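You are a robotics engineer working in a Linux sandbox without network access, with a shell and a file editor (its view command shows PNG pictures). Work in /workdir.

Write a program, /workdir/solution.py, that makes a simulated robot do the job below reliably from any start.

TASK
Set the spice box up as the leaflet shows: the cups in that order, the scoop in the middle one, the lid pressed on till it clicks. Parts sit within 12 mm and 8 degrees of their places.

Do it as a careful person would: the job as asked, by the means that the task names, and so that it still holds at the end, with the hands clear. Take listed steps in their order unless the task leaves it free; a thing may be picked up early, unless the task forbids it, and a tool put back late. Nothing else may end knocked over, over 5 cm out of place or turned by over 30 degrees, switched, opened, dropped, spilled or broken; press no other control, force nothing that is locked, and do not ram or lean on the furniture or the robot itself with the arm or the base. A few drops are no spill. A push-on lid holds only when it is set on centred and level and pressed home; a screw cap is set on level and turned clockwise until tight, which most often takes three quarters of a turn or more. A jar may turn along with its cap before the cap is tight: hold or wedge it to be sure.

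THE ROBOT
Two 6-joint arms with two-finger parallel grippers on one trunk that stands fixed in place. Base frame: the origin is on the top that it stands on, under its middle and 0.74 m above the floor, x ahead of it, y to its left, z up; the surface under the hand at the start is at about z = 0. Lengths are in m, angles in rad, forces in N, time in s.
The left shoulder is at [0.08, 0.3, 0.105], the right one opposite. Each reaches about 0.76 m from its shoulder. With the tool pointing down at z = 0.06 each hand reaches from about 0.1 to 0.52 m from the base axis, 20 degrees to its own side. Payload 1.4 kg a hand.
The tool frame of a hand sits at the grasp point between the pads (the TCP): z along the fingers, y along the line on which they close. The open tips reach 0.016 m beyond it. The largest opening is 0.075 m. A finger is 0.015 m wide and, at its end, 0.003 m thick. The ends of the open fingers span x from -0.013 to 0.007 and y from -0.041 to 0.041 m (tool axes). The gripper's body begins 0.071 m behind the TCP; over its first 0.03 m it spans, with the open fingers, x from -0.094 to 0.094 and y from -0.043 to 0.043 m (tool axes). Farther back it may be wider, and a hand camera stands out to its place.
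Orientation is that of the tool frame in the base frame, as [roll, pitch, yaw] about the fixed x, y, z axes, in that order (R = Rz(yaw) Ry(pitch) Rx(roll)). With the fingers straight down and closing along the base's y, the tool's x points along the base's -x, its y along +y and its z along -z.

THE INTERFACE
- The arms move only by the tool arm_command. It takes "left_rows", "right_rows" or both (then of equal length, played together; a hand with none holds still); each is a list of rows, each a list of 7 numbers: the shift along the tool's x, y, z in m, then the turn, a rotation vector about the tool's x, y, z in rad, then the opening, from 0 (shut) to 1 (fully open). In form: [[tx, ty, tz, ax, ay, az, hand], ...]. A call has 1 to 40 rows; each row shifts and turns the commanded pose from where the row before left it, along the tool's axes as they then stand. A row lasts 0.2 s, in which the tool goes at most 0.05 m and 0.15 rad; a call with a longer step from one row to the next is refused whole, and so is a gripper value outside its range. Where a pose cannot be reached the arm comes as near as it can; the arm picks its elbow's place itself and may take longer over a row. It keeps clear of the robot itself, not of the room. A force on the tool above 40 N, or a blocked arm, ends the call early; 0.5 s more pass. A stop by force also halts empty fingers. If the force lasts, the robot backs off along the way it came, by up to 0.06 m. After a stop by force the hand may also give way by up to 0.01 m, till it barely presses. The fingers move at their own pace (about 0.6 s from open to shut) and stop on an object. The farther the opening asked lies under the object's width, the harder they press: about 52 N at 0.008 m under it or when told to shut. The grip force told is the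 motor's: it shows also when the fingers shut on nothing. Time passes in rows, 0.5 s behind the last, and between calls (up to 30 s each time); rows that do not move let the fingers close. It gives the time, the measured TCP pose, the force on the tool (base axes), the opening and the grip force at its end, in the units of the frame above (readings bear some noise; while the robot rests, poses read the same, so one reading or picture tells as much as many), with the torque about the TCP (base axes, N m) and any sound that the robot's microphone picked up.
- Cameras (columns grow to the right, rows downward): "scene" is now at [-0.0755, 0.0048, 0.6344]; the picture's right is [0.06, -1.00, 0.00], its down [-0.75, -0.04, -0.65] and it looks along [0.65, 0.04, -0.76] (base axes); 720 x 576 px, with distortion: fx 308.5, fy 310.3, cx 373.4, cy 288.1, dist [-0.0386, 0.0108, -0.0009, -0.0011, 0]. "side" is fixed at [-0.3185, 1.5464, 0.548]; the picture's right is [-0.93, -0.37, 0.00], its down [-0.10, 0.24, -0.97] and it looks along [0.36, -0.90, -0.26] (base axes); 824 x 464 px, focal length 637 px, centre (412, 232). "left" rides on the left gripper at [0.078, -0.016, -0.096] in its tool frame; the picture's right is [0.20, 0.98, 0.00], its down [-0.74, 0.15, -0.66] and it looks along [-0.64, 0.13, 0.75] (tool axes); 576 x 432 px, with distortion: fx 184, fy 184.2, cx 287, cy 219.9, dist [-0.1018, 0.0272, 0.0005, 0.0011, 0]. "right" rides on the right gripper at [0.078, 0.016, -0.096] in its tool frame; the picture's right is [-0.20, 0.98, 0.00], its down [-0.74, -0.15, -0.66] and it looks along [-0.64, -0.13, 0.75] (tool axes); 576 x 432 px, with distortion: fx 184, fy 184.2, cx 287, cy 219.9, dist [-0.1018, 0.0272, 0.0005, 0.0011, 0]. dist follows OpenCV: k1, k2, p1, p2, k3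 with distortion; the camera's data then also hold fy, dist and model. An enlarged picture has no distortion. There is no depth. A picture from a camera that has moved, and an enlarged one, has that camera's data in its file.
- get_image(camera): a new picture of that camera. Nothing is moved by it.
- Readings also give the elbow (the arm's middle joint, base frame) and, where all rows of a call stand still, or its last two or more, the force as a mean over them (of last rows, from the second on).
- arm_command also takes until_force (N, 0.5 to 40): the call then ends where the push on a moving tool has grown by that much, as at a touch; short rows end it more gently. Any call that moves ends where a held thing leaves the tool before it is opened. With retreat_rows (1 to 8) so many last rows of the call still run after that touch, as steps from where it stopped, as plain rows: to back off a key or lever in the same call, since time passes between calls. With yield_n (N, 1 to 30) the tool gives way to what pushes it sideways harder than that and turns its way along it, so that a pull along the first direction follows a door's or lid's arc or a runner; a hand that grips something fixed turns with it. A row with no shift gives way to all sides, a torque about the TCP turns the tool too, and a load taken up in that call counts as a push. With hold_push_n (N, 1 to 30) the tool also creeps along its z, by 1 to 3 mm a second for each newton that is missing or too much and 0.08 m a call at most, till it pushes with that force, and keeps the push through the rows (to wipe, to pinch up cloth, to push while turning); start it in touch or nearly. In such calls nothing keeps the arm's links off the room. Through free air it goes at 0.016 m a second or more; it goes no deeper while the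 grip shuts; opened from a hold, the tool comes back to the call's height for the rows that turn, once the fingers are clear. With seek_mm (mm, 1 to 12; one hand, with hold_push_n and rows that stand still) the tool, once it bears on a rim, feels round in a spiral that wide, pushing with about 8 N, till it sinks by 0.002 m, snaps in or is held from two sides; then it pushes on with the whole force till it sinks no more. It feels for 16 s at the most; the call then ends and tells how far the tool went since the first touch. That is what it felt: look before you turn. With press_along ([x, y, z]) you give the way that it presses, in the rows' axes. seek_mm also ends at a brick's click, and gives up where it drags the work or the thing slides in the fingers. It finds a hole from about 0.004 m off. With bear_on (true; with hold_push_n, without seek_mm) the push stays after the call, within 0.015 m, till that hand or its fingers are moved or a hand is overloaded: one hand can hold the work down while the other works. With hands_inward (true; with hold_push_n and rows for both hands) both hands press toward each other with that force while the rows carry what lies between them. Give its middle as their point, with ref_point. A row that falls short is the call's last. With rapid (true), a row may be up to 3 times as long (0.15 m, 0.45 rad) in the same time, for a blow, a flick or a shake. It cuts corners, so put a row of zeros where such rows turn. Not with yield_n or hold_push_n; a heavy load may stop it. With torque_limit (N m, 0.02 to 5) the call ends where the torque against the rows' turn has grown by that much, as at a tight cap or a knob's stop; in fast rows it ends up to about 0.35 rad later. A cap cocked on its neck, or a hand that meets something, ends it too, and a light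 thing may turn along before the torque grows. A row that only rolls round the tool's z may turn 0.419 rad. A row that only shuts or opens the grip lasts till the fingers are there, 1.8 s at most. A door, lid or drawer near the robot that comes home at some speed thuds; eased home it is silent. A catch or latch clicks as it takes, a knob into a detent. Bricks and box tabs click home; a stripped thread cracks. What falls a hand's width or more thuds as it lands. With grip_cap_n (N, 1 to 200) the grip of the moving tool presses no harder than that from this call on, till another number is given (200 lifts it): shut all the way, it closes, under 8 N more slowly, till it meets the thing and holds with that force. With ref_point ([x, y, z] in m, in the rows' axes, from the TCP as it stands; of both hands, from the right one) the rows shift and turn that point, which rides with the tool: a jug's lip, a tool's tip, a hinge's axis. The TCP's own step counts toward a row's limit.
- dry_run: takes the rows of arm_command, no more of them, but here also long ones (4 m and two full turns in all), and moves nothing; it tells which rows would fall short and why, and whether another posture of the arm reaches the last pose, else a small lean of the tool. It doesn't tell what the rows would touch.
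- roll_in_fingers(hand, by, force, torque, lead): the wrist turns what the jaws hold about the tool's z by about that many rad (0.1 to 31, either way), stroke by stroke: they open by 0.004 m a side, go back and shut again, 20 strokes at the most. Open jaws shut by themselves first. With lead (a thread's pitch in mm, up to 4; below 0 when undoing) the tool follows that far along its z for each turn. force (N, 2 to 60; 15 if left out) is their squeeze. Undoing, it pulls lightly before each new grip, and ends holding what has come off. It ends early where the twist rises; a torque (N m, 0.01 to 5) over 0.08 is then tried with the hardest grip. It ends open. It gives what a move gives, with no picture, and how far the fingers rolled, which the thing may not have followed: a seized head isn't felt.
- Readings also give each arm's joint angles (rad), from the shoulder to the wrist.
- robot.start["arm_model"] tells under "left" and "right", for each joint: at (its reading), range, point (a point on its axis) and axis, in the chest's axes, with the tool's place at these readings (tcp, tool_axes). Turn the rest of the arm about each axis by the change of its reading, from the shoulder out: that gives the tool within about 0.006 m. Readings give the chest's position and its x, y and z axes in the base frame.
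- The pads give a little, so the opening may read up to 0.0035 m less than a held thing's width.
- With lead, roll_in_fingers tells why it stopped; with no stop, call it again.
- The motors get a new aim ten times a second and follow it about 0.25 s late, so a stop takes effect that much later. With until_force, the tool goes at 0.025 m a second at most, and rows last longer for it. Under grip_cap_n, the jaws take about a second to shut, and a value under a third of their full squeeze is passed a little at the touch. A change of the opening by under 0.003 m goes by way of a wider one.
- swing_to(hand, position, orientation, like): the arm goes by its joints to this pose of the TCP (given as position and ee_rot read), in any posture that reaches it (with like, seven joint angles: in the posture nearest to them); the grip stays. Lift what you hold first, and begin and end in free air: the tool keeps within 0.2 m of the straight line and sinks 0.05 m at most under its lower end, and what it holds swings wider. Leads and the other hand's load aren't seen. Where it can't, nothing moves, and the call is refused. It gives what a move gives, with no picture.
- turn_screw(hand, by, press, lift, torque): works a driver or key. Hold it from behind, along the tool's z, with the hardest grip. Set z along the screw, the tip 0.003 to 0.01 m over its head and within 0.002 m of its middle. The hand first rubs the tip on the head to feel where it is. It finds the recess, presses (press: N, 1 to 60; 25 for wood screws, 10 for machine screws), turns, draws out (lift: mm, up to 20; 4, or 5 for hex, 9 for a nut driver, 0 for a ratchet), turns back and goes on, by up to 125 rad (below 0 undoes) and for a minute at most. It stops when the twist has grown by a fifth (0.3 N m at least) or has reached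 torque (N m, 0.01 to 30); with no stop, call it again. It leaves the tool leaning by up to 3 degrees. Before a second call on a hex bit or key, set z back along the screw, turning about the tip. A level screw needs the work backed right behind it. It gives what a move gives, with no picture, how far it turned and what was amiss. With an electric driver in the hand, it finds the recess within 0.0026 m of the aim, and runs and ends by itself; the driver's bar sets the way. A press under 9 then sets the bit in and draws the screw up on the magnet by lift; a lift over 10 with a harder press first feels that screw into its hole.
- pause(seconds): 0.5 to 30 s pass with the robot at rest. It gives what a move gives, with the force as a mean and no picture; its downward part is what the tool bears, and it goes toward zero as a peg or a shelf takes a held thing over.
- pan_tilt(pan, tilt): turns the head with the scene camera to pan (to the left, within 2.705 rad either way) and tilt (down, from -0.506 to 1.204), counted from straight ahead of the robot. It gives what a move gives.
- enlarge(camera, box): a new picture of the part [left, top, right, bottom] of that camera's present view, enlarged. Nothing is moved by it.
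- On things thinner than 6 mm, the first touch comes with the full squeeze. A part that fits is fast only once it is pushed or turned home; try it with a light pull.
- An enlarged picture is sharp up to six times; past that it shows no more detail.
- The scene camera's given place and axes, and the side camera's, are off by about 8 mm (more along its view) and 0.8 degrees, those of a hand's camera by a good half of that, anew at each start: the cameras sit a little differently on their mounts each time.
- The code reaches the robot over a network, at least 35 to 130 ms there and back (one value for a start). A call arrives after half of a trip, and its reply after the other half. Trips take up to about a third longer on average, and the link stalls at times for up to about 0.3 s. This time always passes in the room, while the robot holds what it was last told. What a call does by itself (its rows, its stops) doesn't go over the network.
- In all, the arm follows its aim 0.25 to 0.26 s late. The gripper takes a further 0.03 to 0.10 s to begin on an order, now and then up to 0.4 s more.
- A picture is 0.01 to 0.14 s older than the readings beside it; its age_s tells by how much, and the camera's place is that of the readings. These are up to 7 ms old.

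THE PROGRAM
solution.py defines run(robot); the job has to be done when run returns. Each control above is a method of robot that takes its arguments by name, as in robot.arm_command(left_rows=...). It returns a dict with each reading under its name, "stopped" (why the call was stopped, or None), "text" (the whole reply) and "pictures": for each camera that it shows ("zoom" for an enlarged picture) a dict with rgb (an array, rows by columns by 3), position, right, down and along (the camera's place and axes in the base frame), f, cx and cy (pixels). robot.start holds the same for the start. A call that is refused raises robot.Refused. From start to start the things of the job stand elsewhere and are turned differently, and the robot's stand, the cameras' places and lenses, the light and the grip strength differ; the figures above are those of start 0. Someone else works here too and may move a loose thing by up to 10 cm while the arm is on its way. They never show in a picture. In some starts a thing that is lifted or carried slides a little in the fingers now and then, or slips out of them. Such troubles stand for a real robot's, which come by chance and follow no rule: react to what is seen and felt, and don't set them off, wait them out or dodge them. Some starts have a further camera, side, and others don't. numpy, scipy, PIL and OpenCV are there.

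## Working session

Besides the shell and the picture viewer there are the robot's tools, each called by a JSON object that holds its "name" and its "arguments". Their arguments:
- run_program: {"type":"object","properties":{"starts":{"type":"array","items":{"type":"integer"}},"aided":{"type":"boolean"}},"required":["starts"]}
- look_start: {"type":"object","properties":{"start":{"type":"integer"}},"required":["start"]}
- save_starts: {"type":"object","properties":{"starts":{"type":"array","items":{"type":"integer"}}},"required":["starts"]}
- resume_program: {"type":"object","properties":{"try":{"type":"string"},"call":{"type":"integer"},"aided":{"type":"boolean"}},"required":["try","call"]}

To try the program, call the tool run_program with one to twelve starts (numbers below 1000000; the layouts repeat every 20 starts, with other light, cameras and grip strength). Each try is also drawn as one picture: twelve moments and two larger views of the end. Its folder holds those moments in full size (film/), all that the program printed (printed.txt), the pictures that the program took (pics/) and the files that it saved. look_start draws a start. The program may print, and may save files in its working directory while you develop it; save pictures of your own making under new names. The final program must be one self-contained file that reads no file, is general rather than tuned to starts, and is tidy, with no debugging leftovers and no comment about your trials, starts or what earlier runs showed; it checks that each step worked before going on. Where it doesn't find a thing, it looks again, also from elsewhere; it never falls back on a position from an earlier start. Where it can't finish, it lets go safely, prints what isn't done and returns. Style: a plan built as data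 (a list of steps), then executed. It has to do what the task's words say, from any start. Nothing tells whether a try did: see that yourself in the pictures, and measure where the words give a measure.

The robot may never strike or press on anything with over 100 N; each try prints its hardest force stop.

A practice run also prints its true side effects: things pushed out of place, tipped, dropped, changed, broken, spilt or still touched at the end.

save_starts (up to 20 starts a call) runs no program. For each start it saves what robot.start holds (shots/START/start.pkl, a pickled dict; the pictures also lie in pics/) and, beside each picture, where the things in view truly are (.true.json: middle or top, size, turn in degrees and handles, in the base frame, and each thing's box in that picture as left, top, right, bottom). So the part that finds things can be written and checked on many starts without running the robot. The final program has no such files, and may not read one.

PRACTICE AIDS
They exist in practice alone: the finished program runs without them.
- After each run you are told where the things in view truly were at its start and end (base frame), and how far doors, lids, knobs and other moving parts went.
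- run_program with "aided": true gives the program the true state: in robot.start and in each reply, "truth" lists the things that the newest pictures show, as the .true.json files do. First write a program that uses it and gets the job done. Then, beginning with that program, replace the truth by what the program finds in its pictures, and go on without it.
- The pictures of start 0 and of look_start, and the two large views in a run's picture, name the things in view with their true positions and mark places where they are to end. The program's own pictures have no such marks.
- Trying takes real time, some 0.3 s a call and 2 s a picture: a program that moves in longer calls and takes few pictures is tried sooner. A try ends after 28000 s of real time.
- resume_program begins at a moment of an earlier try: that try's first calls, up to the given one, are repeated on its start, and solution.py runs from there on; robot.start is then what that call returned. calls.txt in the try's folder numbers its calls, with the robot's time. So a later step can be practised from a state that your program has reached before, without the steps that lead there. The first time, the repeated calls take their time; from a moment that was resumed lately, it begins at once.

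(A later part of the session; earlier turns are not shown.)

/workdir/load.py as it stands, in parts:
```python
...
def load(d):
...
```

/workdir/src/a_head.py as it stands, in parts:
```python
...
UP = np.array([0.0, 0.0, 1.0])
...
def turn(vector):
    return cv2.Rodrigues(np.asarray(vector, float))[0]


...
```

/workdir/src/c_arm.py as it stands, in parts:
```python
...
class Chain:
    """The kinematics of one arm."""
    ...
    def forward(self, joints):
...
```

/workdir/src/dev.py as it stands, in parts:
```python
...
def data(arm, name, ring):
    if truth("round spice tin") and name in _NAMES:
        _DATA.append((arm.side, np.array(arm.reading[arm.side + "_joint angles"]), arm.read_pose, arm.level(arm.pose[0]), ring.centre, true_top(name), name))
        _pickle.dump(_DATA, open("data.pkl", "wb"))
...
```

```bash
cd /workdir && cat src/f_work.py src/dev.py src/x_probe.py lib.py load.py build.sh plan_plot.py t7.py
```

```text
# ---------------------------------------------------------------- the work

class Bench:
    """The two arms and what is known of the things: places maps each name to the middle of its top."""

    def __init__(self, robot):
        self.robot = robot
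        self.arms = [Arm(robot, "left"), Arm(robot, "right")]
        self.places = {}
        self.seated = {}
        self.parked = set()

    # ------------------------------------------------------------ moving about

    def park(self, arm, azimuth=1.9, radius=0.3, height=0.2):
        azimuth *= np.sign(arm.foot[1])
        self.rise(arm)
        self.go(arm, arm.foot + heading(azimuth) * radius + height * UP, attitude(azimuth, 0.4))
        self.parked.add(arm)

    def use(self, arm):
        for other in self.arms:
            if other is not arm and other not in self.parked:
                self.park(other)
        self.parked.discard(arm)

    def rise(self, arm, height=CARRY_HEIGHT, pace=0.015):
        missing = height + max(arm.offset(*arm.pose)[2], 0) - arm.aim[0][2]
        return arm.shift(missing * UP, pace) if missing > 0.004 else None

    def go(self, arm, place, axes, pace=0.04):
        stopped = arm.travel(place, axes, pace)
        if stopped:
            raise Trouble(f"the {arm.side} arm was stopped on its way: {stopped}")

    def hover(self, stance, point, height=CARRY_HEIGHT, pace=0.04):
        place, axes = hand_pose(point, stance)
        offset = stance.arm.offset(place, axes)
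        self.go(stance.arm, at_height(place + offset, height + max(offset[2], 0)), axes, pace)
        return axes

    def site(self, name, point, gap):
        """A place to work at.  Beside the leaflet, which stands behind the tin, only the arm of that side goes."""
        tin = self.places["tin"]
        obstacles = [Obstacle(tin, TIN_RIM + 0.002, TIN_INSIDE)]
        obstacles += [Obstacle(self.places[cup], CUP_RADIUS) for cup in CUPS if cup != name]
        arms = [arm for arm in self.arms if point[0] < 0.495 or (point[1] - tin[1]) * arm.foot[1] > 0]
        return Site(point, gap, obstacles, arms)

    # ------------------------------------------------------------ seeing from the hand

    def sight(self, arm, name, radius, least, cups=()):
        """Finds a rim from near its last known place.  Gives it in the arm's frame, and the picture."""
        known = self.places[name]
        rounds = [(0.025, 0.018, 0.04)] if arm.levelled else [(0.05, 0.02, 0.11), (0.025, 0.018, 0.03)]
        picture = arm.look(known + arm.offset(*arm.pose), radius + rounds[0][0] + 0.012)
        for search, depth, slant in rounds:
            ring = find_ring(arm.placed(picture), Ring(known + arm.offset(*arm.pose)), radius, search, depth, slant, cups)
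            log("  sight", name, ring.seen, (ring.centre - known - arm.offset(*arm.pose)) * 1000, np.degrees(ring.normal[:2]))
            if ring.seen < least or ring.normal[2] < 0.985:
                raise Trouble(f"the hand's camera does not find the {name} where it was")
            ring = arm.relevel(ring)
        arm.rise += 0.5 * (ring.centre - known - arm.offset(*arm.pose))[2]
        self.places[name] = at_height(ring.centre - arm.offset(*arm.pose), known[2])
        data(arm, name, ring)
        return ring, picture

    def sight_tin(self, arm):
        """Measures the tin and the cups in it from where all of its rim shows."""
        tin, picture = self.sight(arm, "tin", TIN_RIM, 0.45, list(self.seated.values()))
        self.seated = {name: tin.spin @ offset for name, offset in self.seated.items()}
        return tin, self.measure_seated(arm, picture, tin)

    def track_tin(self, arm, tin, around):
        """Measures the tin anew from close by, with whatever rims show around a point."""
        picture = arm.look(around - 0.03 * unit(at_height(around - arm.placed(arm.lens).place, 0.0)), 0.07)
        ring = find_ring(arm.placed(picture), tin, TIN_RIM, 0.006, 0.003, 0.006, list(self.seated.values()), 0.003)
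        log("    track", ring.seen, (ring.centre - tin.centre) * 1000, np.degrees(ring.normal[:2]), np.degrees(turn_vector(ring.spin)[2]))
        if ring.seen < 0.15:
            return tin
        self.seated = {name: ring.spin @ offset for name, offset in self.seated.items()}
        tin = arm.relevel(ring)
        self.measure_seated(arm, picture, tin)
        return tin

    def measure_seated(self, arm, picture, tin):
        """Measures where the cups stand in the tin.  Gives the names of those that the picture shows."""
        view, found = arm.placed(picture), []
        for name, offset in self.seated.items():
            ring = find_ring(view, Ring(tin.centre + offset), CUP_RIM, 0.006, 0.0, 0.003, trust=0.0004)
            if ring.seen > 0.35:
                self.seated[name] = at_height(ring.centre - tin.centre, offset[2])
                found.append(name)
            self.places[name] = self.places["tin"] + self.seated[name]
        return found

    def held_cup(self, arm, held):
        """Measures the rim of the cup in the fingers, in tool axes."""
        box = box_around(View(arm.lens, *arm.eye), circle(held.centre, held.normal, CUP_RIM + 0.008)[0], 4)
        ring = find_ring(View(arm.enlarge(box), *arm.eye), held, CUP_RIM, 0.006, 0.004, 0.1)
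        if ring.seen < 0.45 or abs(arm.gap - 0.055) > 0.004:
            log("  held?", ring.seen, arm.gap)
            raise Trouble("the cup is no longer in the fingers")
        return ring

    # ------------------------------------------------------------ cups

    def slot(self, name):
        """Where a cup's rim belongs, from the middle of the tin's; the cups that are in give the ring its turn."""
        sunk = (TIN_FLOOR + CUP_HEIGHT - TIN_HEIGHT) * UP
        if name == MIDDLE:
            return sunk
        index = RING.index(name)
        angles = {}
        for other, offset in self.seated.items():
            if other not in (name, MIDDLE):
                steps = (index - RING.index(other) + 3) % 6 - 3
                angles.setdefault(abs(steps), []).append(heading(bearing(offset) - steps * RING_STEP))
        way = unit(np.sum(angles[min(angles)], 0)) if angles else heading(-index * np.pi / 3)
        shift = 0.5 * (self.seated[MIDDLE] @ way) if MIDDLE in self.seated else 0.0
        return way * (RING_RADIUS + shift) + sunk

    def take_cup(self, name, stance):
        """Grips a cup from outside, just under its rim, and lifts it.  Gives its rim in tool axes."""
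        arm, tip = stance.arm, FINGERTIP + [stance.slide, 0, 0]
        self.use(arm)
        arm.opening = CUP_OPEN / FULL_GAP
        axes = self.hover(stance, self.places[name])
        ring, _ = self.sight(arm, name, CUP_RIM, 0.55)
        stopped = arm.settle(tip, ring.centre + 0.012 * UP, axes, 0.003, 2)
        if not stopped:
            ring = find_ring(arm.placed(arm.look(ring.centre, CUP_RIM + 0.01)), ring, CUP_RIM, 0.008, 0.004, 0.03)
            if ring.seen < 0.5:
                raise Trouble(f"the {name} is no longer under the hand")
            ring = arm.relevel(ring)
            stopped = arm.settle(tip, ring.centre - CUP_HOLD * UP, axes, 0.0015, until_force=TOUCH)
        if stopped:
            raise Trouble(f"the fingers met something on their way to the {name}")
        held = Ring(arm.on_tool(ring.centre) * [1, 0, 1], arm.pose[1].T @ UP)
        arm.set_gap(0.0, grip_cap_n=CUP_SQUEEZE)
        held = self.held_cup(arm, held)
        depth = (held.centre - tip) @ held.normal
        log("  gripped", name, arm.gap, "depth", depth * 1000, (held.centre - tip) * 1000, "skew", np.degrees(turn_vector(arm.skew)))
        if depth < 0.6 * CUP_HOLD:
            raise Trouble(f"the grip on the {name} is too shallow")
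        if self.rise(arm):
            raise Trouble(f"the {name} left the fingers")
        return held

    def lower_cup(self, arm, stance, held, goal, **options):
        """Brings the foot of the held cup to a point, upright."""
        axes = attitude(stance.yaw, stance.tilt)
        axes = align(axes @ held.normal, UP) @ axes
        return arm.settle(held.centre - CUP_HEIGHT * held.normal, goal, axes, **options)

    def overlook(self, stance, pace=0.04):
        self.hover(stance, self.places["tin"] - 0.065 * heading(stance.yaw), pace=pace)
        return self.sight_tin(stance.arm)

    def seat_cup(self, name, stance, held):
        """Lowers the held cup into its place in the tin, measuring both before each stretch."""
        arm = stance.arm
        tin, _ = self.overlook(stance, 0.03)
        held = self.held_cup(arm, held)
        self.lower_cup(arm, stance, held, tin.centre + at_height(self.slot(name), 0.016), tries=1)
        heights = [0.005, -0.014, TIN_FLOOR - TIN_HEIGHT]
        for _ in range(12):
            goal = tin.centre + at_height(self.slot(name), heights[0])
            entering = len(heights) < 3
            stopped = self.lower_cup(arm, stance, held, goal, within=0.0012 if entering else 0.0007,
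                                     tries=1 if entering else 3, until_force=TOUCH)
            if stopped and len(heights) == 2:
                heights.insert(0, 0.005)
                self.lower_cup(arm, stance, held, goal + 0.019 * UP, tries=1)
            if stopped:
                held = self.held_cup(arm, held)
            tin = self.track_tin(arm, tin, goal)
            foot = arm.off_tool(held.centre - CUP_HEIGHT * held.normal) - tin.centre
            miss = at_height(self.slot(name) - foot, 0.0)
            log("  seat", name, "foot", foot * 1000, "true", (true_top(name) - true_top("tin") - 0.042 * UP) * 1000, "miss", miss[:2] * 1000, "lean", np.degrees((arm.pose[1] @ held.normal)[:2]), arm.reading[arm.side + '_ft_force'])
            if foot[2] < heights[0] + 0.0025 and (len(heights) < 3 or length(miss) < 0.0014):
                heights.pop(0)
            if not heights:
                break
        else:
            raise Trouble(f"the {name} does not go down into the tin")
        self.seated[name] = at_height(foot, self.slot(name)[2])
        arm.set_gap(arm.gap + 0.005)
        self.rise(arm)
        _, found = self.overlook(stance)
        log("  seated", name, found, self.seated[name] * 1000, (self.seated[name] - self.slot(name)) * 1000)
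        if name not in found or length(self.seated[name] - self.slot(name)) > 0.007:
            del self.seated[name]
            raise Trouble(f"the {name} does not stand in its place")

    def put_cup(self, name):
        source = self.site(name, self.places[name] - CUP_HOLD * UP, CUP_OPEN)
        target = self.site(name, self.places["tin"] + self.slot(name) - CUP_HOLD * UP, 0.059)
        carry = best_carry(source, target, 14, (0.0, -0.004, 0.004))
        if not carry:
            raise Trouble(f"no grip takes the {name} to the tin")
        cost, start, end = carry
        log("PUT", name, start.arm.side, "cost %.1f tilt %.0f slide %.0f yaw %.0f -> %.0f" % (cost, np.degrees(start.tilt), start.slide * 1000, np.degrees(start.yaw), np.degrees(end.yaw)))
        self.seat_cup(name, end, self.take_cup(name, start))

import pickle as _pickle, time as _time
np.set_printoptions(precision=2, suppress=True, linewidth=200)
_LOG = []
_OUT = open('log.txt', 'w')
_STATE = {"truth": {}, "n": 0, "t": 0}
def log(*a):
    print("[%d %.0fs]" % (_STATE["n"], _STATE["t"]), *[(np.round(x, 3) if isinstance(x, (np.ndarray, float)) else x) for x in a], flush=True, file=_OUT)
class Spy:
    def __init__(s, robot):
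        s.r = robot; s.start = robot.start; s.Refused = robot.Refused
        _STATE["truth"] = {t["name"]: t for t in robot.start.get("truth", [])}
        _LOG.append(("start", {}, s.slim(robot.start)))
    def slim(s, r):
        r = dict(r)
        r["pictures"] = {c: dict(p, rgb=None) for c, p in r.get("pictures", {}).items()}
        return r
    def __getattr__(s, name):
        def call(**kw):
            _STATE["n"] += 1
            r = getattr(s.r, name)(**kw)
            _STATE["t"] = r.get("t", _STATE["t"])
            for t in r.get("truth", []): _STATE["truth"][t["name"]] = t
            _LOG.append((name, kw, s.slim(r)))
            if r.get("stopped"): log("STOPPED", r["stopped"])
            for k in r:
                if "sound" in k or "hear" in k: log("SOUND", k, r[k])
            return r
        return call
def truth(name):
    return _STATE["truth"].get(name)
def dev_save():
    _pickle.dump(_LOG, open("log.pkl", "wb"))
_NAMES = {"turmeric": "turmeric cup", "chilli": "red chilli cup", "coconut": "coconut cup", "mustard": "mustard seed cup", "pink salt": "pink salt cup",
          "cardamom": "cardamom cup", "cumin": "cumin cup", "tin": "round spice tin", "lid": "spice tin lid", "scoop": "spice scoop"}
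def true_top(name):
    t = truth(_NAMES[name])
    return at_height(t["centre"], t["foot_top_z"][1])
def data(arm, name, ring):
    if truth("round spice tin") and name in _NAMES:
        _DATA.append((arm.side, np.array(arm.reading[arm.side + "_joint angles"]), arm.read_pose, arm.level(arm.pose[0]), ring.centre, true_top(name), name))
        _pickle.dump(_DATA, open("data.pkl", "wb"))
_DATA = []
def run(robot):
    robot = Spy(robot)
    try:
        b = Bench(robot)
        for a in b.arms: a.calibrate()
        for name in CUPS:
            for attempt in range(2):
                for n in CUPS + ["tin"]:
                    if n not in b.seated: b.places[n] = true_top(n)
                try:
                    b.put_cup(name); break
                except Trouble as e:
                    log("TROUBLE", e)
                    for a in b.arms:
                        if a not in b.parked:
                            a.set_gap(0.065); b.park(a)
                    robot.get_image(camera="scene")
        log("END", *["%s %s" % (n[:4], np.round((true_top(n) - true_top("tin")) * 1000)) for n in CUPS])
    finally:
        dev_save()
import glob
for _f in sorted(glob.glob('/workdir/src/[a-h]_*.py')): exec(compile(open(_f).read(),_f,'exec'))
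np.set_printoptions(precision=4, suppress=True, linewidth=200)
def log(*a): print(*[(np.round(x, 4) if isinstance(x, (np.ndarray, float)) else x) for x in a])
from load import *
class Fake:
    def __init__(s,L,p): s.start=L[0][2]; s.L=L; s.p=p; s.i=0
    def __getattr__(s,n):
        def f(**k):
            s.i+=1; r=dict(s.L[s.i][2]); assert s.L[s.i][0]==n,(s.i,n,s.L[s.i][0])
            if s.i in s.p: r['pictures']={c:s.p[s.i] for c in r['pictures']}
            return r
        return f
def arms_of(L,p):
    f=Fake(L,p); A={s:Arm(f,s) for s in ('left','right')}
    for a in A.values(): a.calibrate()
    return A
def at_call(A,L,k):
    a=A[L[k][1]['camera']]; a.reading=[e[2] for e in L[:k] if 'left_ee_rot' in e[2]][-1]; return a
def draw(v,curves,scale=1,col=(255,0,255)):
    im=cv2.resize(v.image.astype(np.uint8),None,fx=scale,fy=scale,interpolation=cv2.INTER_CUBIC)
    for c in curves:
        for q in v.pixel(c): cv2.circle(im,tuple(int(x) for x in np.clip((q+.5)*scale,-99,9999)),1,col,-1)
    return im
import pickle,glob,os,re,numpy as np
from PIL import Image
from mont import mont
def load(d):
    L=pickle.load(open(d+'/log.pkl','rb'))
    files=sorted((f for f in glob.glob(d+'/pics/*.png') if not os.path.basename(f).startswith('000_')),key=lambda f:int(os.path.basename(f).split('_')[0]))
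    k=0; pics={}
    for c,p in L[0][2]['pictures'].items():
        if os.path.exists(f'{d}/pics/000_{c}.png'): p['rgb']=np.array(Image.open(f'{d}/pics/000_{c}.png').convert('RGB'))
    for i,(n,kw,r) in enumerate(L):
        if i==0: continue
        for c,p in r['pictures'].items():
            if k<len(files): pics[i]=Lazy(p,files[k]); k+=1
    return L,pics
class Lazy(dict):
    def __init__(s,p,f): super().__init__(p); s.file=f
    def __getitem__(s,k):
        if k=='rgb': return np.array(Image.open(s.file).convert('RGB'))
        return super().__getitem__(k)
def tr(L,i=0):
    T={}
    for e in L[:i+1]:
        for t in e[2].get('truth',[]): T[t['name']]=t
    return T
#!/bin/bash
cd /workdir; cat src/[a-h]_*.py src/dev.py src/${1:-x_probe}.py > solution.py
import json,numpy as np,cv2
from mont import mont
def things(s):
    d=json.load(open(f'/workdir/shots/{s}/pics/000_scene.true.json'))
    T={t['name']:t for t in d['things']} if 'things' in d else None
    for c in ('left','right','side'):
        try:
            for t in json.load(open(f'/workdir/shots/{s}/pics/000_{c}.true.json'))['things']: T.setdefault(t['name'],t)
        except FileNotFoundError: pass
    return T
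S=270
def P(p): return (int(200-p[1]*S),int(215-p[0]*S))
def draw(s):
    T=things(s); im=np.full((240,400,3),255,np.uint8)
    for n,t in T.items():
        c=np.array(t['centre'])
        if c[2]<-0.05: continue
        if 'cup' in n or 'tin' in n.split()[-2:]:
            cv2.circle(im,P(c),int(t['size'][1]/2*S),(0,0,0) if 'lid' not in n else (0,160,0),1,cv2.LINE_AA)
            if 'cup' in n: cv2.putText(im,n[:2],(P(c)[0]-6,P(c)[1]+3),0,0.3,(200,0,0))
        else:
            a=np.radians(t['yaw']); R=np.array([[np.cos(a),-np.sin(a)],[np.sin(a),np.cos(a)]])
            pts=[P(c[:2]+R@(np.array(k)*t['size'][:2]/2)) for k in ((1,1),(1,-1),(-1,-1),(-1,1))]
            cv2.polylines(im,[np.array(pts)],True,(0,0,200) if 'scoop' not in n else (230,120,0),1,cv2.LINE_AA)
    for y in (.3,-.3): cv2.circle(im,P((.06,y)),10,(90,90,90),-1); cv2.circle(im,P((.06,y)),int(.5*S),(220,220,220),1)
    cv2.putText(im,str(s),(5,18),0,0.6,(0,0,0)); cv2.rectangle(im,(0,0),(399,239),(0,0,0))
    return im
if __name__=='__main__':
    mont([draw(s) for s in range(20)],'pics/layouts.png',4,1.0)
    print([ (things(s)['round spice tin']['yaw'],things(s)['leaflet']['yaw']) for s in range(20)])
    print([things(s)['spice scoop']['yaw'] if 'spice scoop' in things(s) else None for s in range(20)])
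from lib import *
import sys
from scipy.optimize import least_squares
for d in sys.argv[1:]:
    D=pickle.load(open(d+'/data.pkl','rb')); L,p=load(d)
    for side in ('left','right'):
        E=[e for e in D if e[0]==side]
        if len(E)<8: continue
        ch=Chain(L[0][2]['arm_model'][side],np.array(L[0][2]['chest position']))
        def res(x,show=False):
            out=[]
            for _,q,(P,R),lev,c,t,name in E:
                q=q[Chain.JOINTS]; p0,R0,J=ch.forward(q)
                g=J[2]  # vertical lever of each joint
                dq=x[:6]+np.r_[0,x[9]*g[1],x[10]*g[2],0,0,0]
                p1,R1,_=ch.forward(q+dq); C=R1@R0.T
                local=lev.T@(c-P)
                out.append(np.r_[(P+p1-p0+x[6:9]+C@local-t)*1000,np.degrees((C@lev.T@UP)[:2])*2])
            return np.array(out)
        s=least_squares(lambda x:np.r_[res(x).ravel(),x[:6]*10,x[9:]*10],np.zeros(11),loss='soft_l1')
        r=res(s.x); r0=res(np.zeros(11))
        p1=ch.forward(ch.home+s.x[:6])[0]-ch.forward(ch.home)[0]
        print(d[-9:],side,len(E),'dq',np.degrees(s.x[:6]).round(1),'t',(s.x[6:9]*1000).round(1),'home shift',(p1*1000).round(1),'sag',s.x[9:].round(3))
        print('    med|res|',np.median(abs(r),0).round(1),'max',abs(r).max(0).round(1),' raw max',abs(r0).max(0).round(1))
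```

View /workdir/start0/pics/000_scene.png

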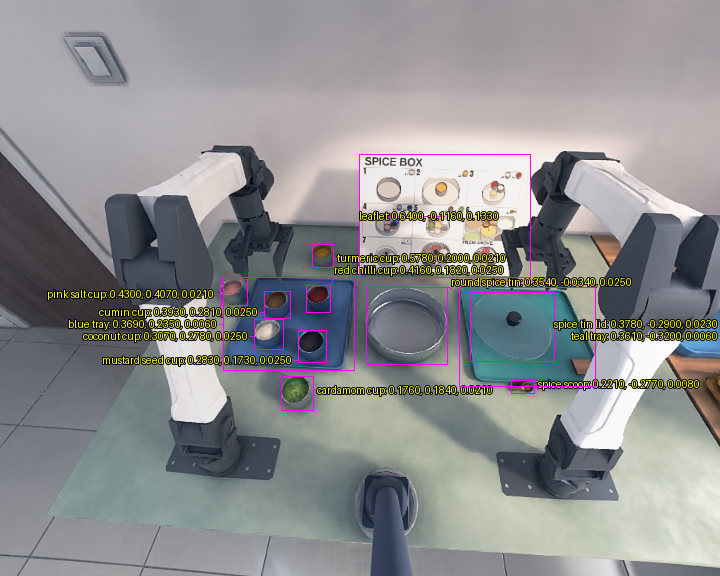

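View /workdir/pics/layouts.png

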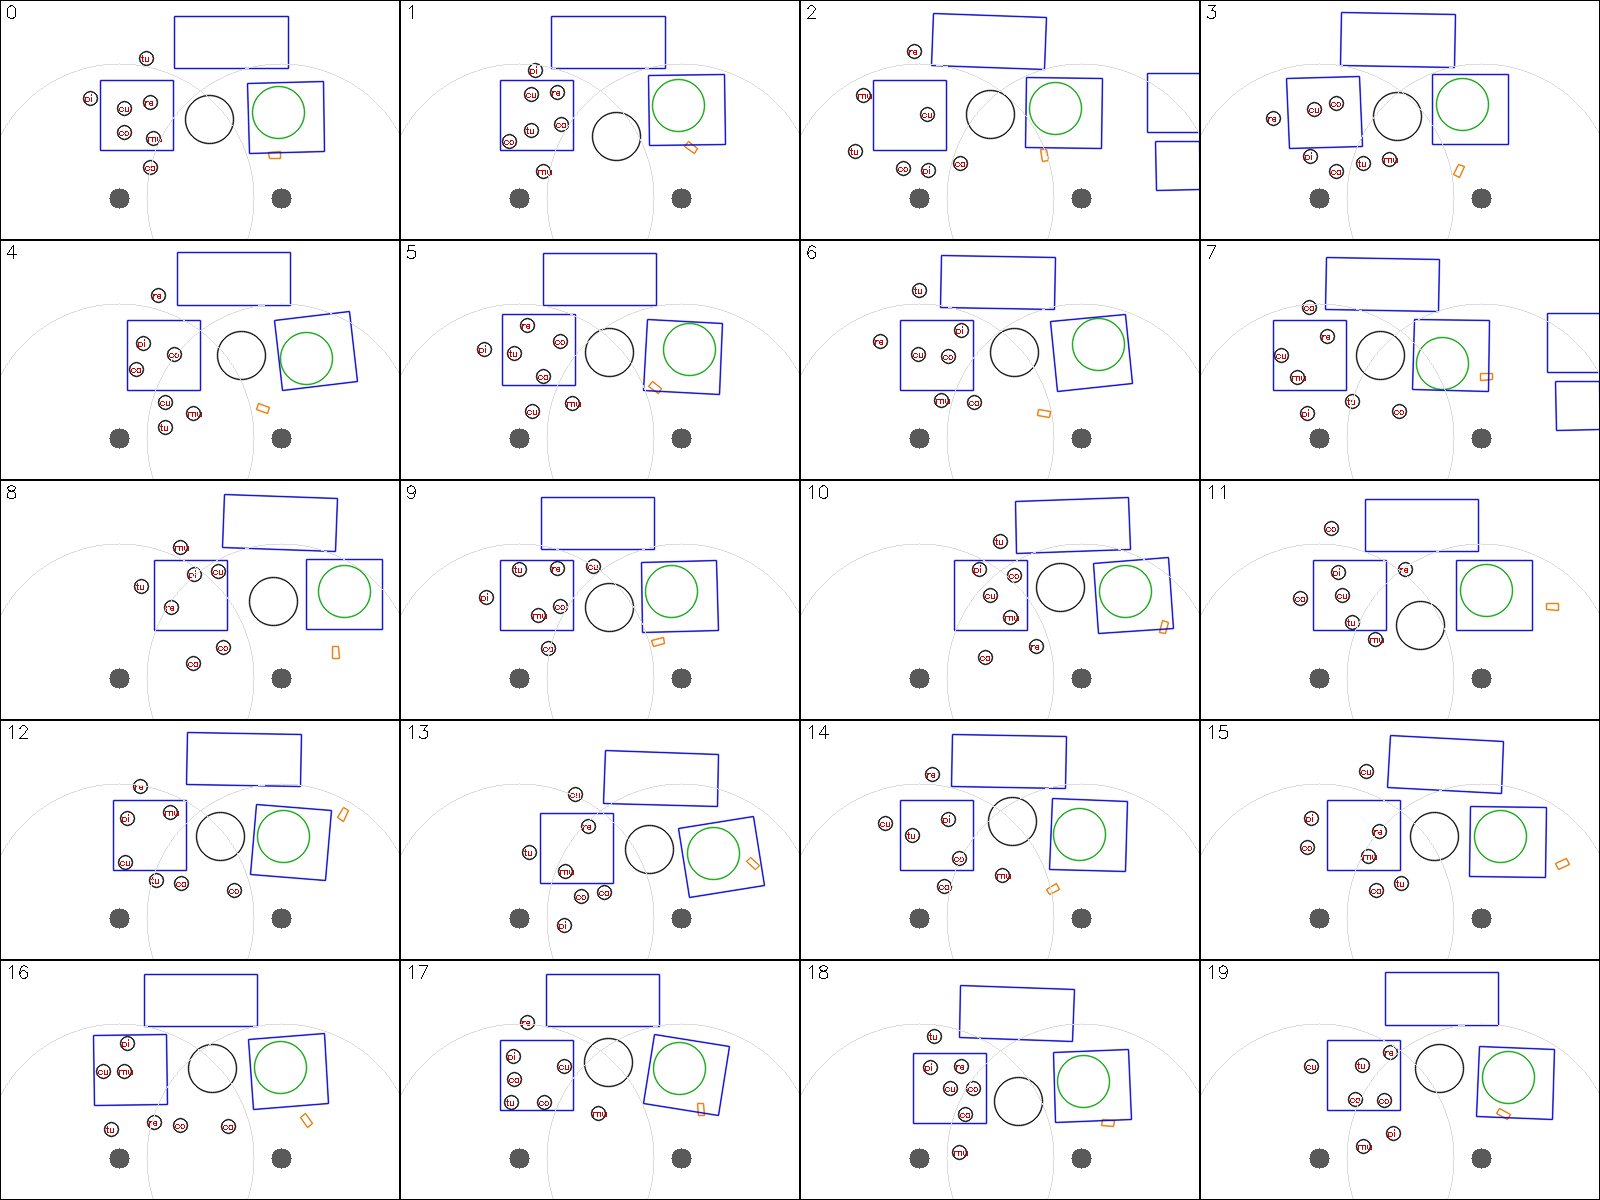

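```bash
cd /workdir && ls runs runs/011_start6 runs/007_start0/pics; cat runs/011_start6/log.txt | cut -c1-220 | head -80; cat src/x_collect.py; python -c "
import json;d=json.load(open('shots/0/pics/000_scene.true.json'));print(json.dumps(d)[:3500])"
```

```text
runs:
002_start5
003_start5
004_start5
005_start5
006_start5
007_start0
007_start1
007_start10
007_start2
007_start3
007_start4
007_start6
007_start7
007_start8
007_start9
008_start2
009_start0
009_start1
009_start6
009_start9
010_start0
010_start6
010_start7
011_start0
011_start6
011_start7

runs/007_start0/pics:
000_left.json
000_left.png
000_right.json
000_right.png
000_scene.json
000_scene.png
000_side.json
000_side.png
002_zoom.json
002_zoom.png
004_zoom.json
004_zoom.png
006_zoom.json
006_zoom.png
009_zoom.json
009_zoom.png
016_scene.json
016_scene.png
017_zoom.json
017_zoom.png
018_zoom.json
018_zoom.png
019_zoom.json
019_zoom.png
020_zoom.json
020_zoom.png
021_zoom.json
021_zoom.png
022_zoom.json
022_zoom.png
023_zoom.json
023_zoom.png
024_zoom.json
024_zoom.png
025_zoom.json
025_zoom.png

runs/011_start6:
calls.txt
data.pkl
film
film.png
log.pkl
log.txt
pics
printed.txt
solution.py
[4 2s] calibrate left [ -5.24   0.92   1.8   -3.06 -15.95 -11.59] 0.99
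[8 5s] calibrate right [ -2.92  -1.95  -1.09  -0.11 -19.75   1.07] 0.99
[8 5s] PUT turmeric left cost 1.0 tilt 30 slide 0 yaw 0 -> -50
[11 15s]   sight turmeric 0.583 [20.21  1.9  30.77] [-8.62  0.65]
[11 15s]   sight turmeric 0.604 [15.95  2.34 13.98] [-0.2   0.04]
[14 18s] TROUBLE the turmeric is no longer under the hand
[18 27s] PUT turmeric left cost 0.2 tilt 25 slide 0 yaw 0 -> -50
[20 36s]   sight turmeric 0.958 [16.39  0.91 12.57] [-1.02  0.39]
[23 38s] TROUBLE the turmeric is no longer under the hand
[27 47s] PUT chilli left cost 0.2 tilt 25 slide 0 yaw 20 -> -20
[29 52s]   sight chilli 1.0 [ -1.15  -6.81 -14.4 ] [3.76 1.58]
[35 58s]   gripped chilli 0.055 depth 11.408 [ -4.52   0.29 -10.48] skew [1.09 6.56 0.06]
[38 65s]   sight tin 0.656 [ 5.63 -3.27 -4.59] [1.05 0.1 ]
[44 72s]     track 0.125 [6.88 3.58 1.33] [-0.   -0.04] 0.0
[44 72s]   seat chilli foot [59.47 -0.81  5.29] true [54. -5.  4.] miss [-0.77  0.81] lean [0.18 0.17] [-3.6, 3.6, -1.2]
[46 73s]     track 0.094 [5.46 2.1  2.43] [0.   0.03] 0.0
[46 73s]   seat chilli foot [ 56.88   1.1  -17.14] true [ 52.  -2. -19.] miss [ 1.82 -1.1 ] lean [ 0.3  -0.35] [-1.7, 1.3, -0.5]
[48 75s]     track 0.0 [0. 0. 0.] [0. 0.] 0.0
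[48 75s]   seat chilli foot [ 58.83  -0.34 -43.9 ] true [ 54.  -3. -46.] miss [-0.13  0.34] lean [-0.03 -0.04] [1.4, -3.4, 2.6]
[50 76s]     track 0.0 [0. 0. 0.] [0. 0.] 0.0
[50 76s]   seat chilli foot [ 59.3   -0.82 -45.37] true [ 54.  -4. -46.] miss [-0.6   0.82] lean [-0.25  0.19] [1.1, -0.7, 8.8]
[52 77s]     track 0.01 [-0.02  0.08 -0.01] [ 0. -0.] 0.0
[52 77s]   seat chilli foot [ 59.81  -0.84 -45.85] true [ 55.  -4. -46.] miss [-1.11  0.84] lean [-0.38  0.34] [-0.3, -1.5, 10.3]
[54 78s]     track 0.0 [-0.27  0.8  -0.05] [ 0. -0.] 0.0
[54 78s]   seat chilli foot [ 59.96  -1.15 -46.54] true [ 55.  -4. -46.] miss [-1.26  1.15] lean [-0.45  0.47] [-3.2, 3.7, 6.5]
[58 83s]   sight tin 1.042 [ 0.2   0.05 -0.32] [-0.36  0.03]
[58 83s]   seated chilli ['chilli'] [56.41 -4.46 -6.5 ] [-2.29 -4.46  0.  ]
[58 83s] PUT coconut left cost 2.7 tilt 25 slide 0 yaw -20 -> -90
[60 91s]   sight coconut 0.865 [ 5.72 -1.08 -4.04] [-0.89 -0.28]
[65 96s]   gripped coconut 0.055 depth 12.564 [ -6.07   0.22 -11.03] skew [0.93 6.47 0.04]
[68 101s]   sight tin 0.823 [ 7.36 -0.92  0.23] [0.29 0.35]
[74 108s]     track 0.625 [-0.86 -3.49  5.71] [-0.4  -0.01] 0.095
[74 108s]   seat coconut foot [ 25.32 -49.58  -0.75] true [ 25. -49.   1.] miss [-0.93 -3.81] lean [ 0.26 -0.12] [1.2, -1.7, 0.8]
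[78 110s]     track 0.625 [-0.92 -2.71 -0.38] [-0.34 -0.09] 0.924
[78 110s]   seat coconut foot [ 24.92 -51.42   5.71] true [ 24. -52.   7.] miss [ 0.59 -1.44] lean [0.5 0.3] [-3.1, 3.5, -3.2]
[82 113s]     track 0.604 [0.39 0.02 0.64] [ 0.01 -0.23] 0.212
[82 113s]   seat coconut foot [ 26.24 -54.23   6.78] true [ 25. -55.   9.] miss [-0.33  1.56] lean [-0.39  0.42] [-3.0, 4.5, -3.2]
[84 114s]     track 0.583 [ 1.17  0.46 -0.26] [-0.1  -0.13] -0.003
[84 114s]   seat coconut foot [ 24.96 -52.88   4.74] true [ 24. -54.   8.] miss [1.09 0.28] lean [0.1  0.03] [-3.6, 3.7, -3.3]
[86 115s]     track 0.573 [0.43 2.58 0.93] [ 0.2  -0.09] -1.475
[86 115s]   seat coconut foot [ 23.96 -53.15 -17.41] true [ 23. -53. -15.] miss [ 0.75 -0.09] lean [ 0.47 -0.58] [3.6, -4.8, 0.3]
[88 117s]     track 0.208 [-1.53  1.51 -0.34] [-0.09  0.18] 0.033
[88 117s]   seat coconut foot [ 26.96 -54.32 -47.89] true [ 26. -53. -45.] miss [-2.21  1.09] lean [-0.  -0.1] [3.5, -4.3, 0.5]
[92 122s]   sight tin 0.427 [-9.83 25.11  1.9 ] [-3.17 -1.67]
[92 122s] TROUBLE the hand's camera does not find the tin where it was
[96 134s] PUT coconut left cost 1.9 tilt 30 slide 4 yaw -20 -> -80
[98 143s]   sight coconut 0.125 [12.38 25.25 17.79] [ 0.03 -0.17]
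[98 143s] TROUBLE the hand's camera does not find the coconut where it was
[103 150s] PUT mustard left cost 0.7 tilt 25 slide 0 yaw 20 -> -110
[105 158s]   sight mustard 1.0 [-0.58 -6.93  0.07] [2.2  0.99]
[108 161s] TROUBLE the mustard is no longer under the hand
[132 170s] PUT mustard left cost 1.2 tilt 20 slide 0 yaw -110 -> -110
[134 182s]   sight mustard 1.0 [ 7.48  3.46 -2.81] [-1.12 -2.87]
[140 188s]   gripped mustard 0.056 depth 11.862 [ -4.38   0.2  -11.04] skew [-0.1  6.   0. ]
[143 194s]   sight tin 0.865 [ 4.12 -3.09  1.21] [0.49 1.13]
[149 200s]     track 0.885 [-3.56 -5.84  2.93] [-0.34  0.53] 1.246
[149 200s]   seat mustard foot [-28.6  -43.76   1.74] true [-29. -43.   3.] miss [-3.52 -5.37] lean [ 0.27 -0.41] [-2.1, 3.8, -2.6]
[153 204s]     track 0.917 [-0.97 -1.62  1.67] [-0.09  0.2 ] -0.456
[153 204s]   seat mustard foot [-30.39 -47.95   4.81] true [-31. -47.   5.] miss [-2.06 -0.96] lean [0.06 0.03] [3.4, -4.1, 1.3]
[157 206s]     track 0.833 [-0.84  0.24 -0.22] [ 0.06 -0.14] 0.078
[157 206s]   seat mustard foot [-30.51 -50.51   7.98] true [-31. -50.  10.] miss [-1.87  1.55] lean [-0.4   0.83] [-3.0, 3.4, -2.4]
[161 209s]     track 0.833 [ 1.04 -0.04  0.46] [-0.09 -0.04] -0.079
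[161 209s]   seat mustard foot [-34.94 -47.37   0.6 ] true [-35. -47.   2.] miss [ 2.5  -1.55] lean [ 0.67 -0.5 ] [3.5, -4.4, 1.0]
[165 211s]     track 0.833 [ 0.16  0.23 -0.27] [0.03 0.01] 0.09
[165 211s]   seat mustard foot [-31.36 -50.72   8.19] true [-32. -50.  10.] miss [-1.01  1.75] lean [-0.53  0.38] [-3.8, 4.3, -1.9]
[169 214s]     track 0.823 [0.31 0.36 0.05] [ 0.08 -0.  ] -0.015
[169 214s]   seat mustard foot [-31.73 -50.6    6.91] true [-32. -50.   8.] miss [-0.65  1.64] lean [-0.33  0.43] [-3.2, 3.8, -1.8]
[173 216s]     track 0.844 [0.92 0.69 0.53] [-0.11 -0.02] 0.058
[173 216s]   seat mustard foot [-33.44 -48.22   4.62] true [-33. -48.   6.] miss [ 1.11 -0.78] lean [ 0.04 -0.03] [1.9, -3.7, 0.6]
[175 218s]     track 0.781 [-0.32  0.29 -0.12] [-0.08 -0.02] -0.011
[175 218s]   seat mustard foot [-32.29 -48.84 -13.4 ] true [-32. -49. -12.] miss [ 0.09 -0.24] lean [ 0.19 -0.1 ] [4.1, -3.8, 0.8]
[177 220s]     track 0.427 [-0.73 -0.53 -3.07] [ 0.16 -0.4 ] 0.273
[177 220s]   seat mustard foot [-31.97 -48.85 -34.34] true [-32. -50. -33.] miss [-0.   -0.38] lean [-0.33  0.81] [-1.5, 1.0, 11.1]
[178 222s] STOPPED stopped in row 2 (left hand): the force on the tool changed by as much as was asked; the commanded pose now lies on the row's line, as far along as the tool got
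[180 222s]     track 0.417 [-0.69 -1.41  0.71] [-0.08 -0.14] 0.688
[180 222s]   seat mustard foot [-31.31 -48.74 -34.  ] true [-31. -49. -33.] miss [-0.07 -0.87] lean [-0.39  1.01] [-3.6, 5.0, 2.1]
[181 224s] STOPPED stopped in row 2 (left hand): the force on the tool changed by as much as was asked; the commanded pose now lies on the row's line, as far along as the tool got
[183 224s]     track 0.417 [ 0.08 -0.89  0.74] [-0.17 -0.1 ] 0.856
[183 224s]   seat mustard foot [-31.45 -48.15 -33.89] true [-31. -49. -33.] miss [ 0.83 -1.93] lean [-0.06  1.01] [1.0, -1.9, 6.9]
[184 226s] STOPPED stopped in row 2 (left hand): the force on the tool changed by as much as was asked; the commanded pose now lies on the row's line, as far along as the tool got
def run(robot):
    robot = Spy(robot)
    try:
        arms = {s: Arm(robot, s) for s in ("left", "right")}
        for a in arms.values():
            a.calibrate()
        for a, sg in ((arms["left"], 1), (arms["right"], -1)):
            a.travel(a.chain.foot + [0.28, 0, 0.2], attitude(0, 0.35))
            az = sg * 1.9
            a.travel(a.chain.foot + heading(az) * 0.28 + [0, 0, 0.2], attitude(az, 0.35))
            log(a.pose[0], a.aim[0], a.reading[a.side + "_joint angles"])
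        v = View(robot.get_image(camera="scene")["pictures"]["scene"])
        for u0 in (0, 216, 432):
            for v0 in (110, 290):
                robot.enlarge(camera="scene", box=[u0, v0, u0 + 288, v0 + 230])
        for name, r in (("round spice tin", 0.1), ("spice tin lid", 0.1), ("spice scoop", 0.035)):
            c = np.array(truth(name)["centre"])
            robot.enlarge(camera="scene", box=box_around(v, circle(c, UP, r)[0], 6))
    finally:
        dev_save()
{"time_s": 0.0, "things": [{"name": "round spice tin", "centre": [0.354, -0.034, 0.025], "size": [0.184, 0.184, 0.05], "yaw": -4.0, "tilt": 0, "foot_top_z": [0.0, 0.05], "box": [366, 287, 447, 364]}, {"name": "turmeric cup", "centre": [0.578, 0.2, 0.021], "size": [0.057, 0.055, 0.042], "yaw": -34.0, "tilt": 0, "foot_top_z": [0.0, 0.042], "box": [312, 244, 333, 267]}, {"name": "red chilli cup", "centre": [0.416, 0.182, 0.025], "size": [0.057, 0.055, 0.042], "yaw": 29.0, "tilt": 0, "foot_top_z": [0.004, 0.046], "box": [306, 285, 330, 312]}, {"name": "coconut cup", "centre": [0.307, 0.278, 0.025], "size": [0.057, 0.055, 0.042], "yaw": -102.0, "tilt": 0, "foot_top_z": [0.004, 0.046], "box": [254, 319, 283, 349]}, {"name": "mustard seed cup", "centre": [0.283, 0.173, 0.025], "size": [0.057, 0.055, 0.042], "yaw": 108.0, "tilt": 0, "foot_top_z": [0.004, 0.046], "box": [298, 330, 326, 362]}, {"name": "pink salt cup", "centre": [0.43, 0.407, 0.021], "size": [0.057, 0.055, 0.042], "yaw": -5.0, "tilt": 0, "foot_top_z": [0.0, 0.042], "box": [220, 279, 247, 305]}, {"name": "cardamom cup", "centre": [0.176, 0.184, 0.021], "size": [0.057, 0.055, 0.042], "yaw": 138.0, "tilt": 0, "foot_top_z": [0.0, 0.042], "box": [281, 376, 313, 410]}, {"name": "cumin cup", "centre": [0.393, 0.281, 0.025], "size": [0.057, 0.055, 0.042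], "yaw": 33.0, "tilt": 0, "foot_top_z": [0.004, 0.046], "box": [264, 291, 290, 318]}, {"name": "spice scoop", "centre": [0.221, -0.277, 0.008], "size": [0.044, 0.023, 0.012], "yaw": 94.0, "tilt": 57, "foot_top_z": [-0.011, 0.026], "box": [511, 380, 534, 393]}, {"name": "spice tin lid", "centre": [0.378, -0.29, 0.023], "size": [0.193, 0.193, 0.037], "yaw": -89.0, "tilt": 0, "foot_top_z": [0.004, 0.041], "box": [470, 292, 554, 361]}, {"name": "teal tray", "centre": [0.361, -0.32, 0.006], "size": [0.28, 0.26, 0.012], "yaw": -89.0, "tilt": 0, "foot_top_z": [0.0, 0.012], "box": [459, 287, 595, 386]}, {"name": "blue tray", "centre": [0.369, 0.235, 0.006], "size": [0.27, 0.26, 0.012], "yaw": -90.0, "tilt": 0, "foot_top_z": [0.0, 0.012], "box": [223, 277, 354, 370]}, {"name": "leaflet", "centre": [0.64, -0.116, 0.133], "size": [0.42, 0.193, 0.265], "yaw": -90.0, "tilt": 0, "foot_top_z": [0.0, 0.265], "box": [359, 154, 530, 277]}, {"name": "tea masala tin", "centre": [0.429, 0.342, -0.281], "size": [0.056, 0.056, 0.07], "yaw": -96.0, "tilt": 0, "foot_top_z": [-0.316, -0.246]}, {"name": "sev box", "centre": [0.326, 0.342, -0.293], "size": [0.045, 0.08, 0.045], "yaw": -87.0, "tilt": 0, "foot_top_z": [-0.316, -0.271]}, {"name": "pickle jar", "centre": [0.429, 0.438, -0.28], "size": [0.052, 0.052, 0.072], "yaw": -82.0, "tilt": 0, "foot_top_z": [-0.316, -0.244]}]}
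```

```bash
cd /workdir && cat > t8.py <<'E'
from lib import *
import sys
def H_of(ch,q):
    J=ch.forward(q)[2]; J0=ch.forward(ch.home)[2]
    A=np.hstack([J,J[:,1:4]*J[2,1:4]]); A0=np.hstack([J0,J0[:,1:4]*J0[2,1:4]])
    A[:3]-=A0[:3]
    return np.hstack([A,np.eye(6)[:,:5]])
for d in sys.argv[1:]:
    D=pickle.load(open(d+'/data.pkl','rb')); L,p=load(d)
    for side in ('left','right'):
        E=[e for e in D if e[0]==side]
        if len(E)<3: continue
        ch=Chain(L[0][2]['arm_model'][side],np.array(L[0][2]['chest position']))
        x=np.zeros(14); P=np.diag(np.r_[[0.015,0.03,0.03,0.04,0.03,0.03],[0.05]*3,[0.006,0.006,0.003],[0.005]*2]**2)
        print(d,side)
        for _,q,(Pl,R),lev,c,t,name in E:
            H=H_of(ch,q[Chain.JOINTS]); local=lev.T@(c-Pl); n=lev.T@UP
            P[12:,12:]+=np.eye(2)*0.004**2; P[9:12,9:12]+=np.eye(3)*0.001**2
            e=H@x; C=turn(e[3:]); cc=Pl+e[:3]+C@local; nn=C@n
            y=np.r_[t-cc,np.cross(nn,UP)[:2]]
            G=np.vstack([H[:3]+np.cross(H[3:].T,C@local).T,H[3:5]])
            Rm=np.diag(np.array([0.002,0.002,0.002,0.003,0.003])**2)
            K=P@G.T@np.linalg.inv(G@P@G.T+Rm); x=x+K@y; P=P-K@G@P
            print('   %-9s'%name,(y[:3]*1000).round(0),np.degrees(y[3:]).round(1),' raw',((t-Pl-local)*1000).round(0))
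        print('  x',np.degrees(x[:6]).round(1),x[6:9].round(3),(x[9:12]*1000).round(1))
E
python t8.py runs/011_start6 runs/011_start0 | cut -c1-120 | head -70
```

```text
runs/011_start6 left
   turmeric  [-20.  -2. -31.] [0.7 8.8]  raw [-20.  -2. -31.]
   turmeric  [-2.  1. -7.] [0.4 1. ]  raw [-23.  -0. -40.]
   chilli    [18.  1.  6.] [ 1.3 -3. ]  raw [ -9. -14. -17.]
   tin       [19. -1.  7.] [-1.8 -2.5]  raw [  8.  29. -19.]
   tin       [2. 1. 1.] [-0.2  0.3]  raw [  8.  29. -19.]
   coconut   [ 3.  1. -7.] [0.6 1.7]  raw [ -6.  14. -15.]
   tin       [ 0. -2.  8.] [-1.8 -2.1]  raw [  0.  23. -21.]
   mustard   [-2.  1. -8.] [1.6 1.5]  raw [  3.  28. -11.]
   mustard   [ 2.  2. -3.] [-0.7  1.4]  raw [-10.   6.  -7.]
   tin       [ 0. -0.  7.] [-0.3 -0.9]  raw [ -2.  24. -15.]
  x [ 0.5 -1.4 -1.3  8.6  1.5 -0.4] [-0.086  0.039 -0.055] [-2.3 -0.1  1. ]
runs/011_start0 left
   turmeric  [ -9.   3. -12.] [0.9 2.9]  raw [ -9.   3. -12.]
   tin       [ 7.  1. -2.] [-0.2 -0.7]  raw [  1.   8. -10.]
   tin       [ 1.  1. -1.] [ 0. -0.]  raw [  1.   8. -10.]
   chilli    [ 3. -0.  2.] [-0.1 -0.7]  raw [-3.  4. -5.]
   tin       [-0.  1. -1.] [0.4 0.4]  raw [ 3. 10. -7.]
   tin       [ 1.  1. -3.] [1.  0.3]  raw [  4.  10. -10.]
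   coconut   [ 1. -1.  0.] [-0.8 -0.2]  raw [-4. -0. -5.]
   tin       [-1. -0.  1.] [-0.6  0. ]  raw [ 0.  7. -9.]
   tin       [ 1. -2. -5.] [ 1.8 -1.2]  raw [  2.   5. -15.]
   mustard   [-1.  0.  0.] [-0.9  0.8]  raw [-2.  5. -5.]
   tin       [0. 1. 4.] [-0.4  0.8]  raw [-0.  8. -6.]
   tin       [-0. -0. -2.] [ 0.2 -0.1]  raw [ -1.   6. -10.]
   pink salt [3. 0. 4.] [ 0.3 -0.8]  raw [-4. -5. -3.]
   tin       [ 1.  0. -2.] [ 0.3 -0.7]  raw [ 4. 10. -9.]
   tin       [-0. -1. -2.] [0.4 0.5]  raw [ 3.  9. -9.]
   cardamom  [ 0.  1. -2.] [ 0.1 -0.4]  raw [-0.  9. -4.]
   tin       [ 2. -1.  1.] [-0.7 -0.8]  raw [ 4.  8. -9.]
   tin       [-1. -1. -1.] [ 0.4 -0.7]  raw [  2.   8. -10.]
   cumin     [-2.  1.  3.] [-0.3  1.2]  raw [-4.  1. -3.]
   tin       [2. 1. 3.] [0.9 1.9]  raw [ 2.  9. -6.]
   tin       [-0. -0.  1.] [ 0.3 -0. ]  raw [-0.  8. -6.]
  x [-0.4 -0.9  0.2  2.7 -0.4 -1.1] [-0.06   0.015 -0.001] [-1.6 -1.8 -0.3]
runs/011_start0 right
   mustard   [1. 9. 1.] [ 1.6 -3.7]  raw [1. 9. 1.]
   tin       [-2.  1. -0.] [-0.3  0.5]  raw [-1. 10.  4.]
   tin       [ 2. -1. -0.] [0.1 0.1]  raw [1. 8. 4.]
  x [ 0.3 -0.8 -0.7 -1.5  0.8 -0.5] [0.022 0.014 0.01 ] [-3.1  0.5 -1.1]
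```

```bash
cd /workdir && python - <<'E'
from lib import *
L,p=load('runs/011_start6')
print(L[0][2]['arm_model']['left'])
print({k:v for k,v in L[20+1][2].items() if k!='truth' and k!='pictures'})
E
```

```text
{'at': [0.00419, 0.42865, 0.0, 1.35961, 1.34478, 1.56626, 0.0089], 'range': [[-2.58309, 3.01942], [-1.53589, 2.05949], [0.0, 0.0], [0.03491, 3.05433], [-1.53589, 1.53589], [0.03491, 3.10669], [-2.05949, 2.05949]], 'point': [[0.06, 0.3, -0.0409], [0.08, 0.2999, 0.0], [0.08, 0.2999, 0.0], [0.1897, 0.2994, 0.2402], [0.4419, 0.2984, 0.2459], [0.482, 0.2982, 0.1722], [0.4428, 0.2982, 0.1366]], 'axis': [[0.0, 0.0, -1.0], [0.0042, 1.0, 0.0], [0.0, 0.0, 0.0], [0.0042, 1.0, 0.0], [0.0042, 1.0, 0.0], [1.0, -0.0042, 0.0086], [-0.0086, 0.0046, 1.0]], 'slides': [False, False, False, False, False, False, False], 'tcp': [0.3999, 0.2974, 0.0052], 'tool_axes': [[-1.0, -0.0048, -0.0086], [-0.0048, 1.0, -0.0046], [0.0086, -0.0046, -1.0]]}
{'stopped': None, 'text': "t: 37.0\nleft_position: [0.6097, 0.2989, 0.1037]\nleft_ee_rot: [-3.124, 0.585, -3.131]\nleft_ft_force: [0.7, -0.2, 1.1]\nleft_torque: [-0.01, 0.05, 0.04]\nleft_grip_width: 0.0718\nleft_gripper_force: 0.1\nleft_joint angles: [-0.002, 0.77, 0.0, 0.908, 0.88, 1.559, 0.007]\nleft_elbow: [0.2641, 0.3021, 0.2926]\nright_position: [-0.0359, -0.583, 0.1995]\nright_ee_rot: [-3.136, 0.395, 1.243]\nright_ft_force: [0.2, -0.4, 0.2]\nright_torque: [0.02, -0.01, 0.02]\nright_grip_width: 0.0748\nright_gripper_force: 0.1\nright_joint angles: [-1.895, -0.059, 0.0, 1.59, 1.215, 1.578, 0.003]\nright_elbow: [0.056, -0.3056, 0.3672]\nleft joints allow a turn about the tool's z of: [2.094, -2.094]\nchest position: [0.0, -0.0001, 0.1051]\nchest axes: [[1.0, 0.0, 0.0], [0.0, 1.0, 0.0], [0.0, 0.0, 1.0]]\nhead pan, tilt: [0.024, 0.949]", 't':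 37.0, 'left_position': [0.6097, 0.2989, 0.1037], 'left_ee_rot': [-3.124, 0.585, -3.131], 'left_ft_force': [0.7, -0.2, 1.1], 'left_torque': [-0.01, 0.05, 0.04], 'left_grip_width': 0.0718, 'left_gripper_force': 0.1, 'left_joint angles': [-0.002, 0.77, 0.0, 0.908, 0.88, 1.559, 0.007], 'left_elbow': [0.2641, 0.3021, 0.2926], 'right_position': [-0.0359, -0.583, 0.1995], 'right_ee_rot': [-3.136, 0.395, 1.243], 'right_ft_force': [0.2, -0.4, 0.2], 'right_torque': [0.02, -0.01, 0.02], 'right_grip_width': 0.0748, 'right_gripper_force': 0.1, 'right_joint angles': [-1.895, -0.059, 0.0, 1.59, 1.215, 1.578, 0.003], 'right_elbow': [0.056, -0.3056, 0.3672], "left joints allow a turn about the tool's z of": [2.094, -2.094], 'chest position': [0.0, -0.0001, 0.1051], 'chest axes': [[1.0, 0.0, 0.0], [0.0, 1.0, 0.0], [0.0, 0.0, 1.0]], 'head pan, tilt': [0.024, 0.949]}
```

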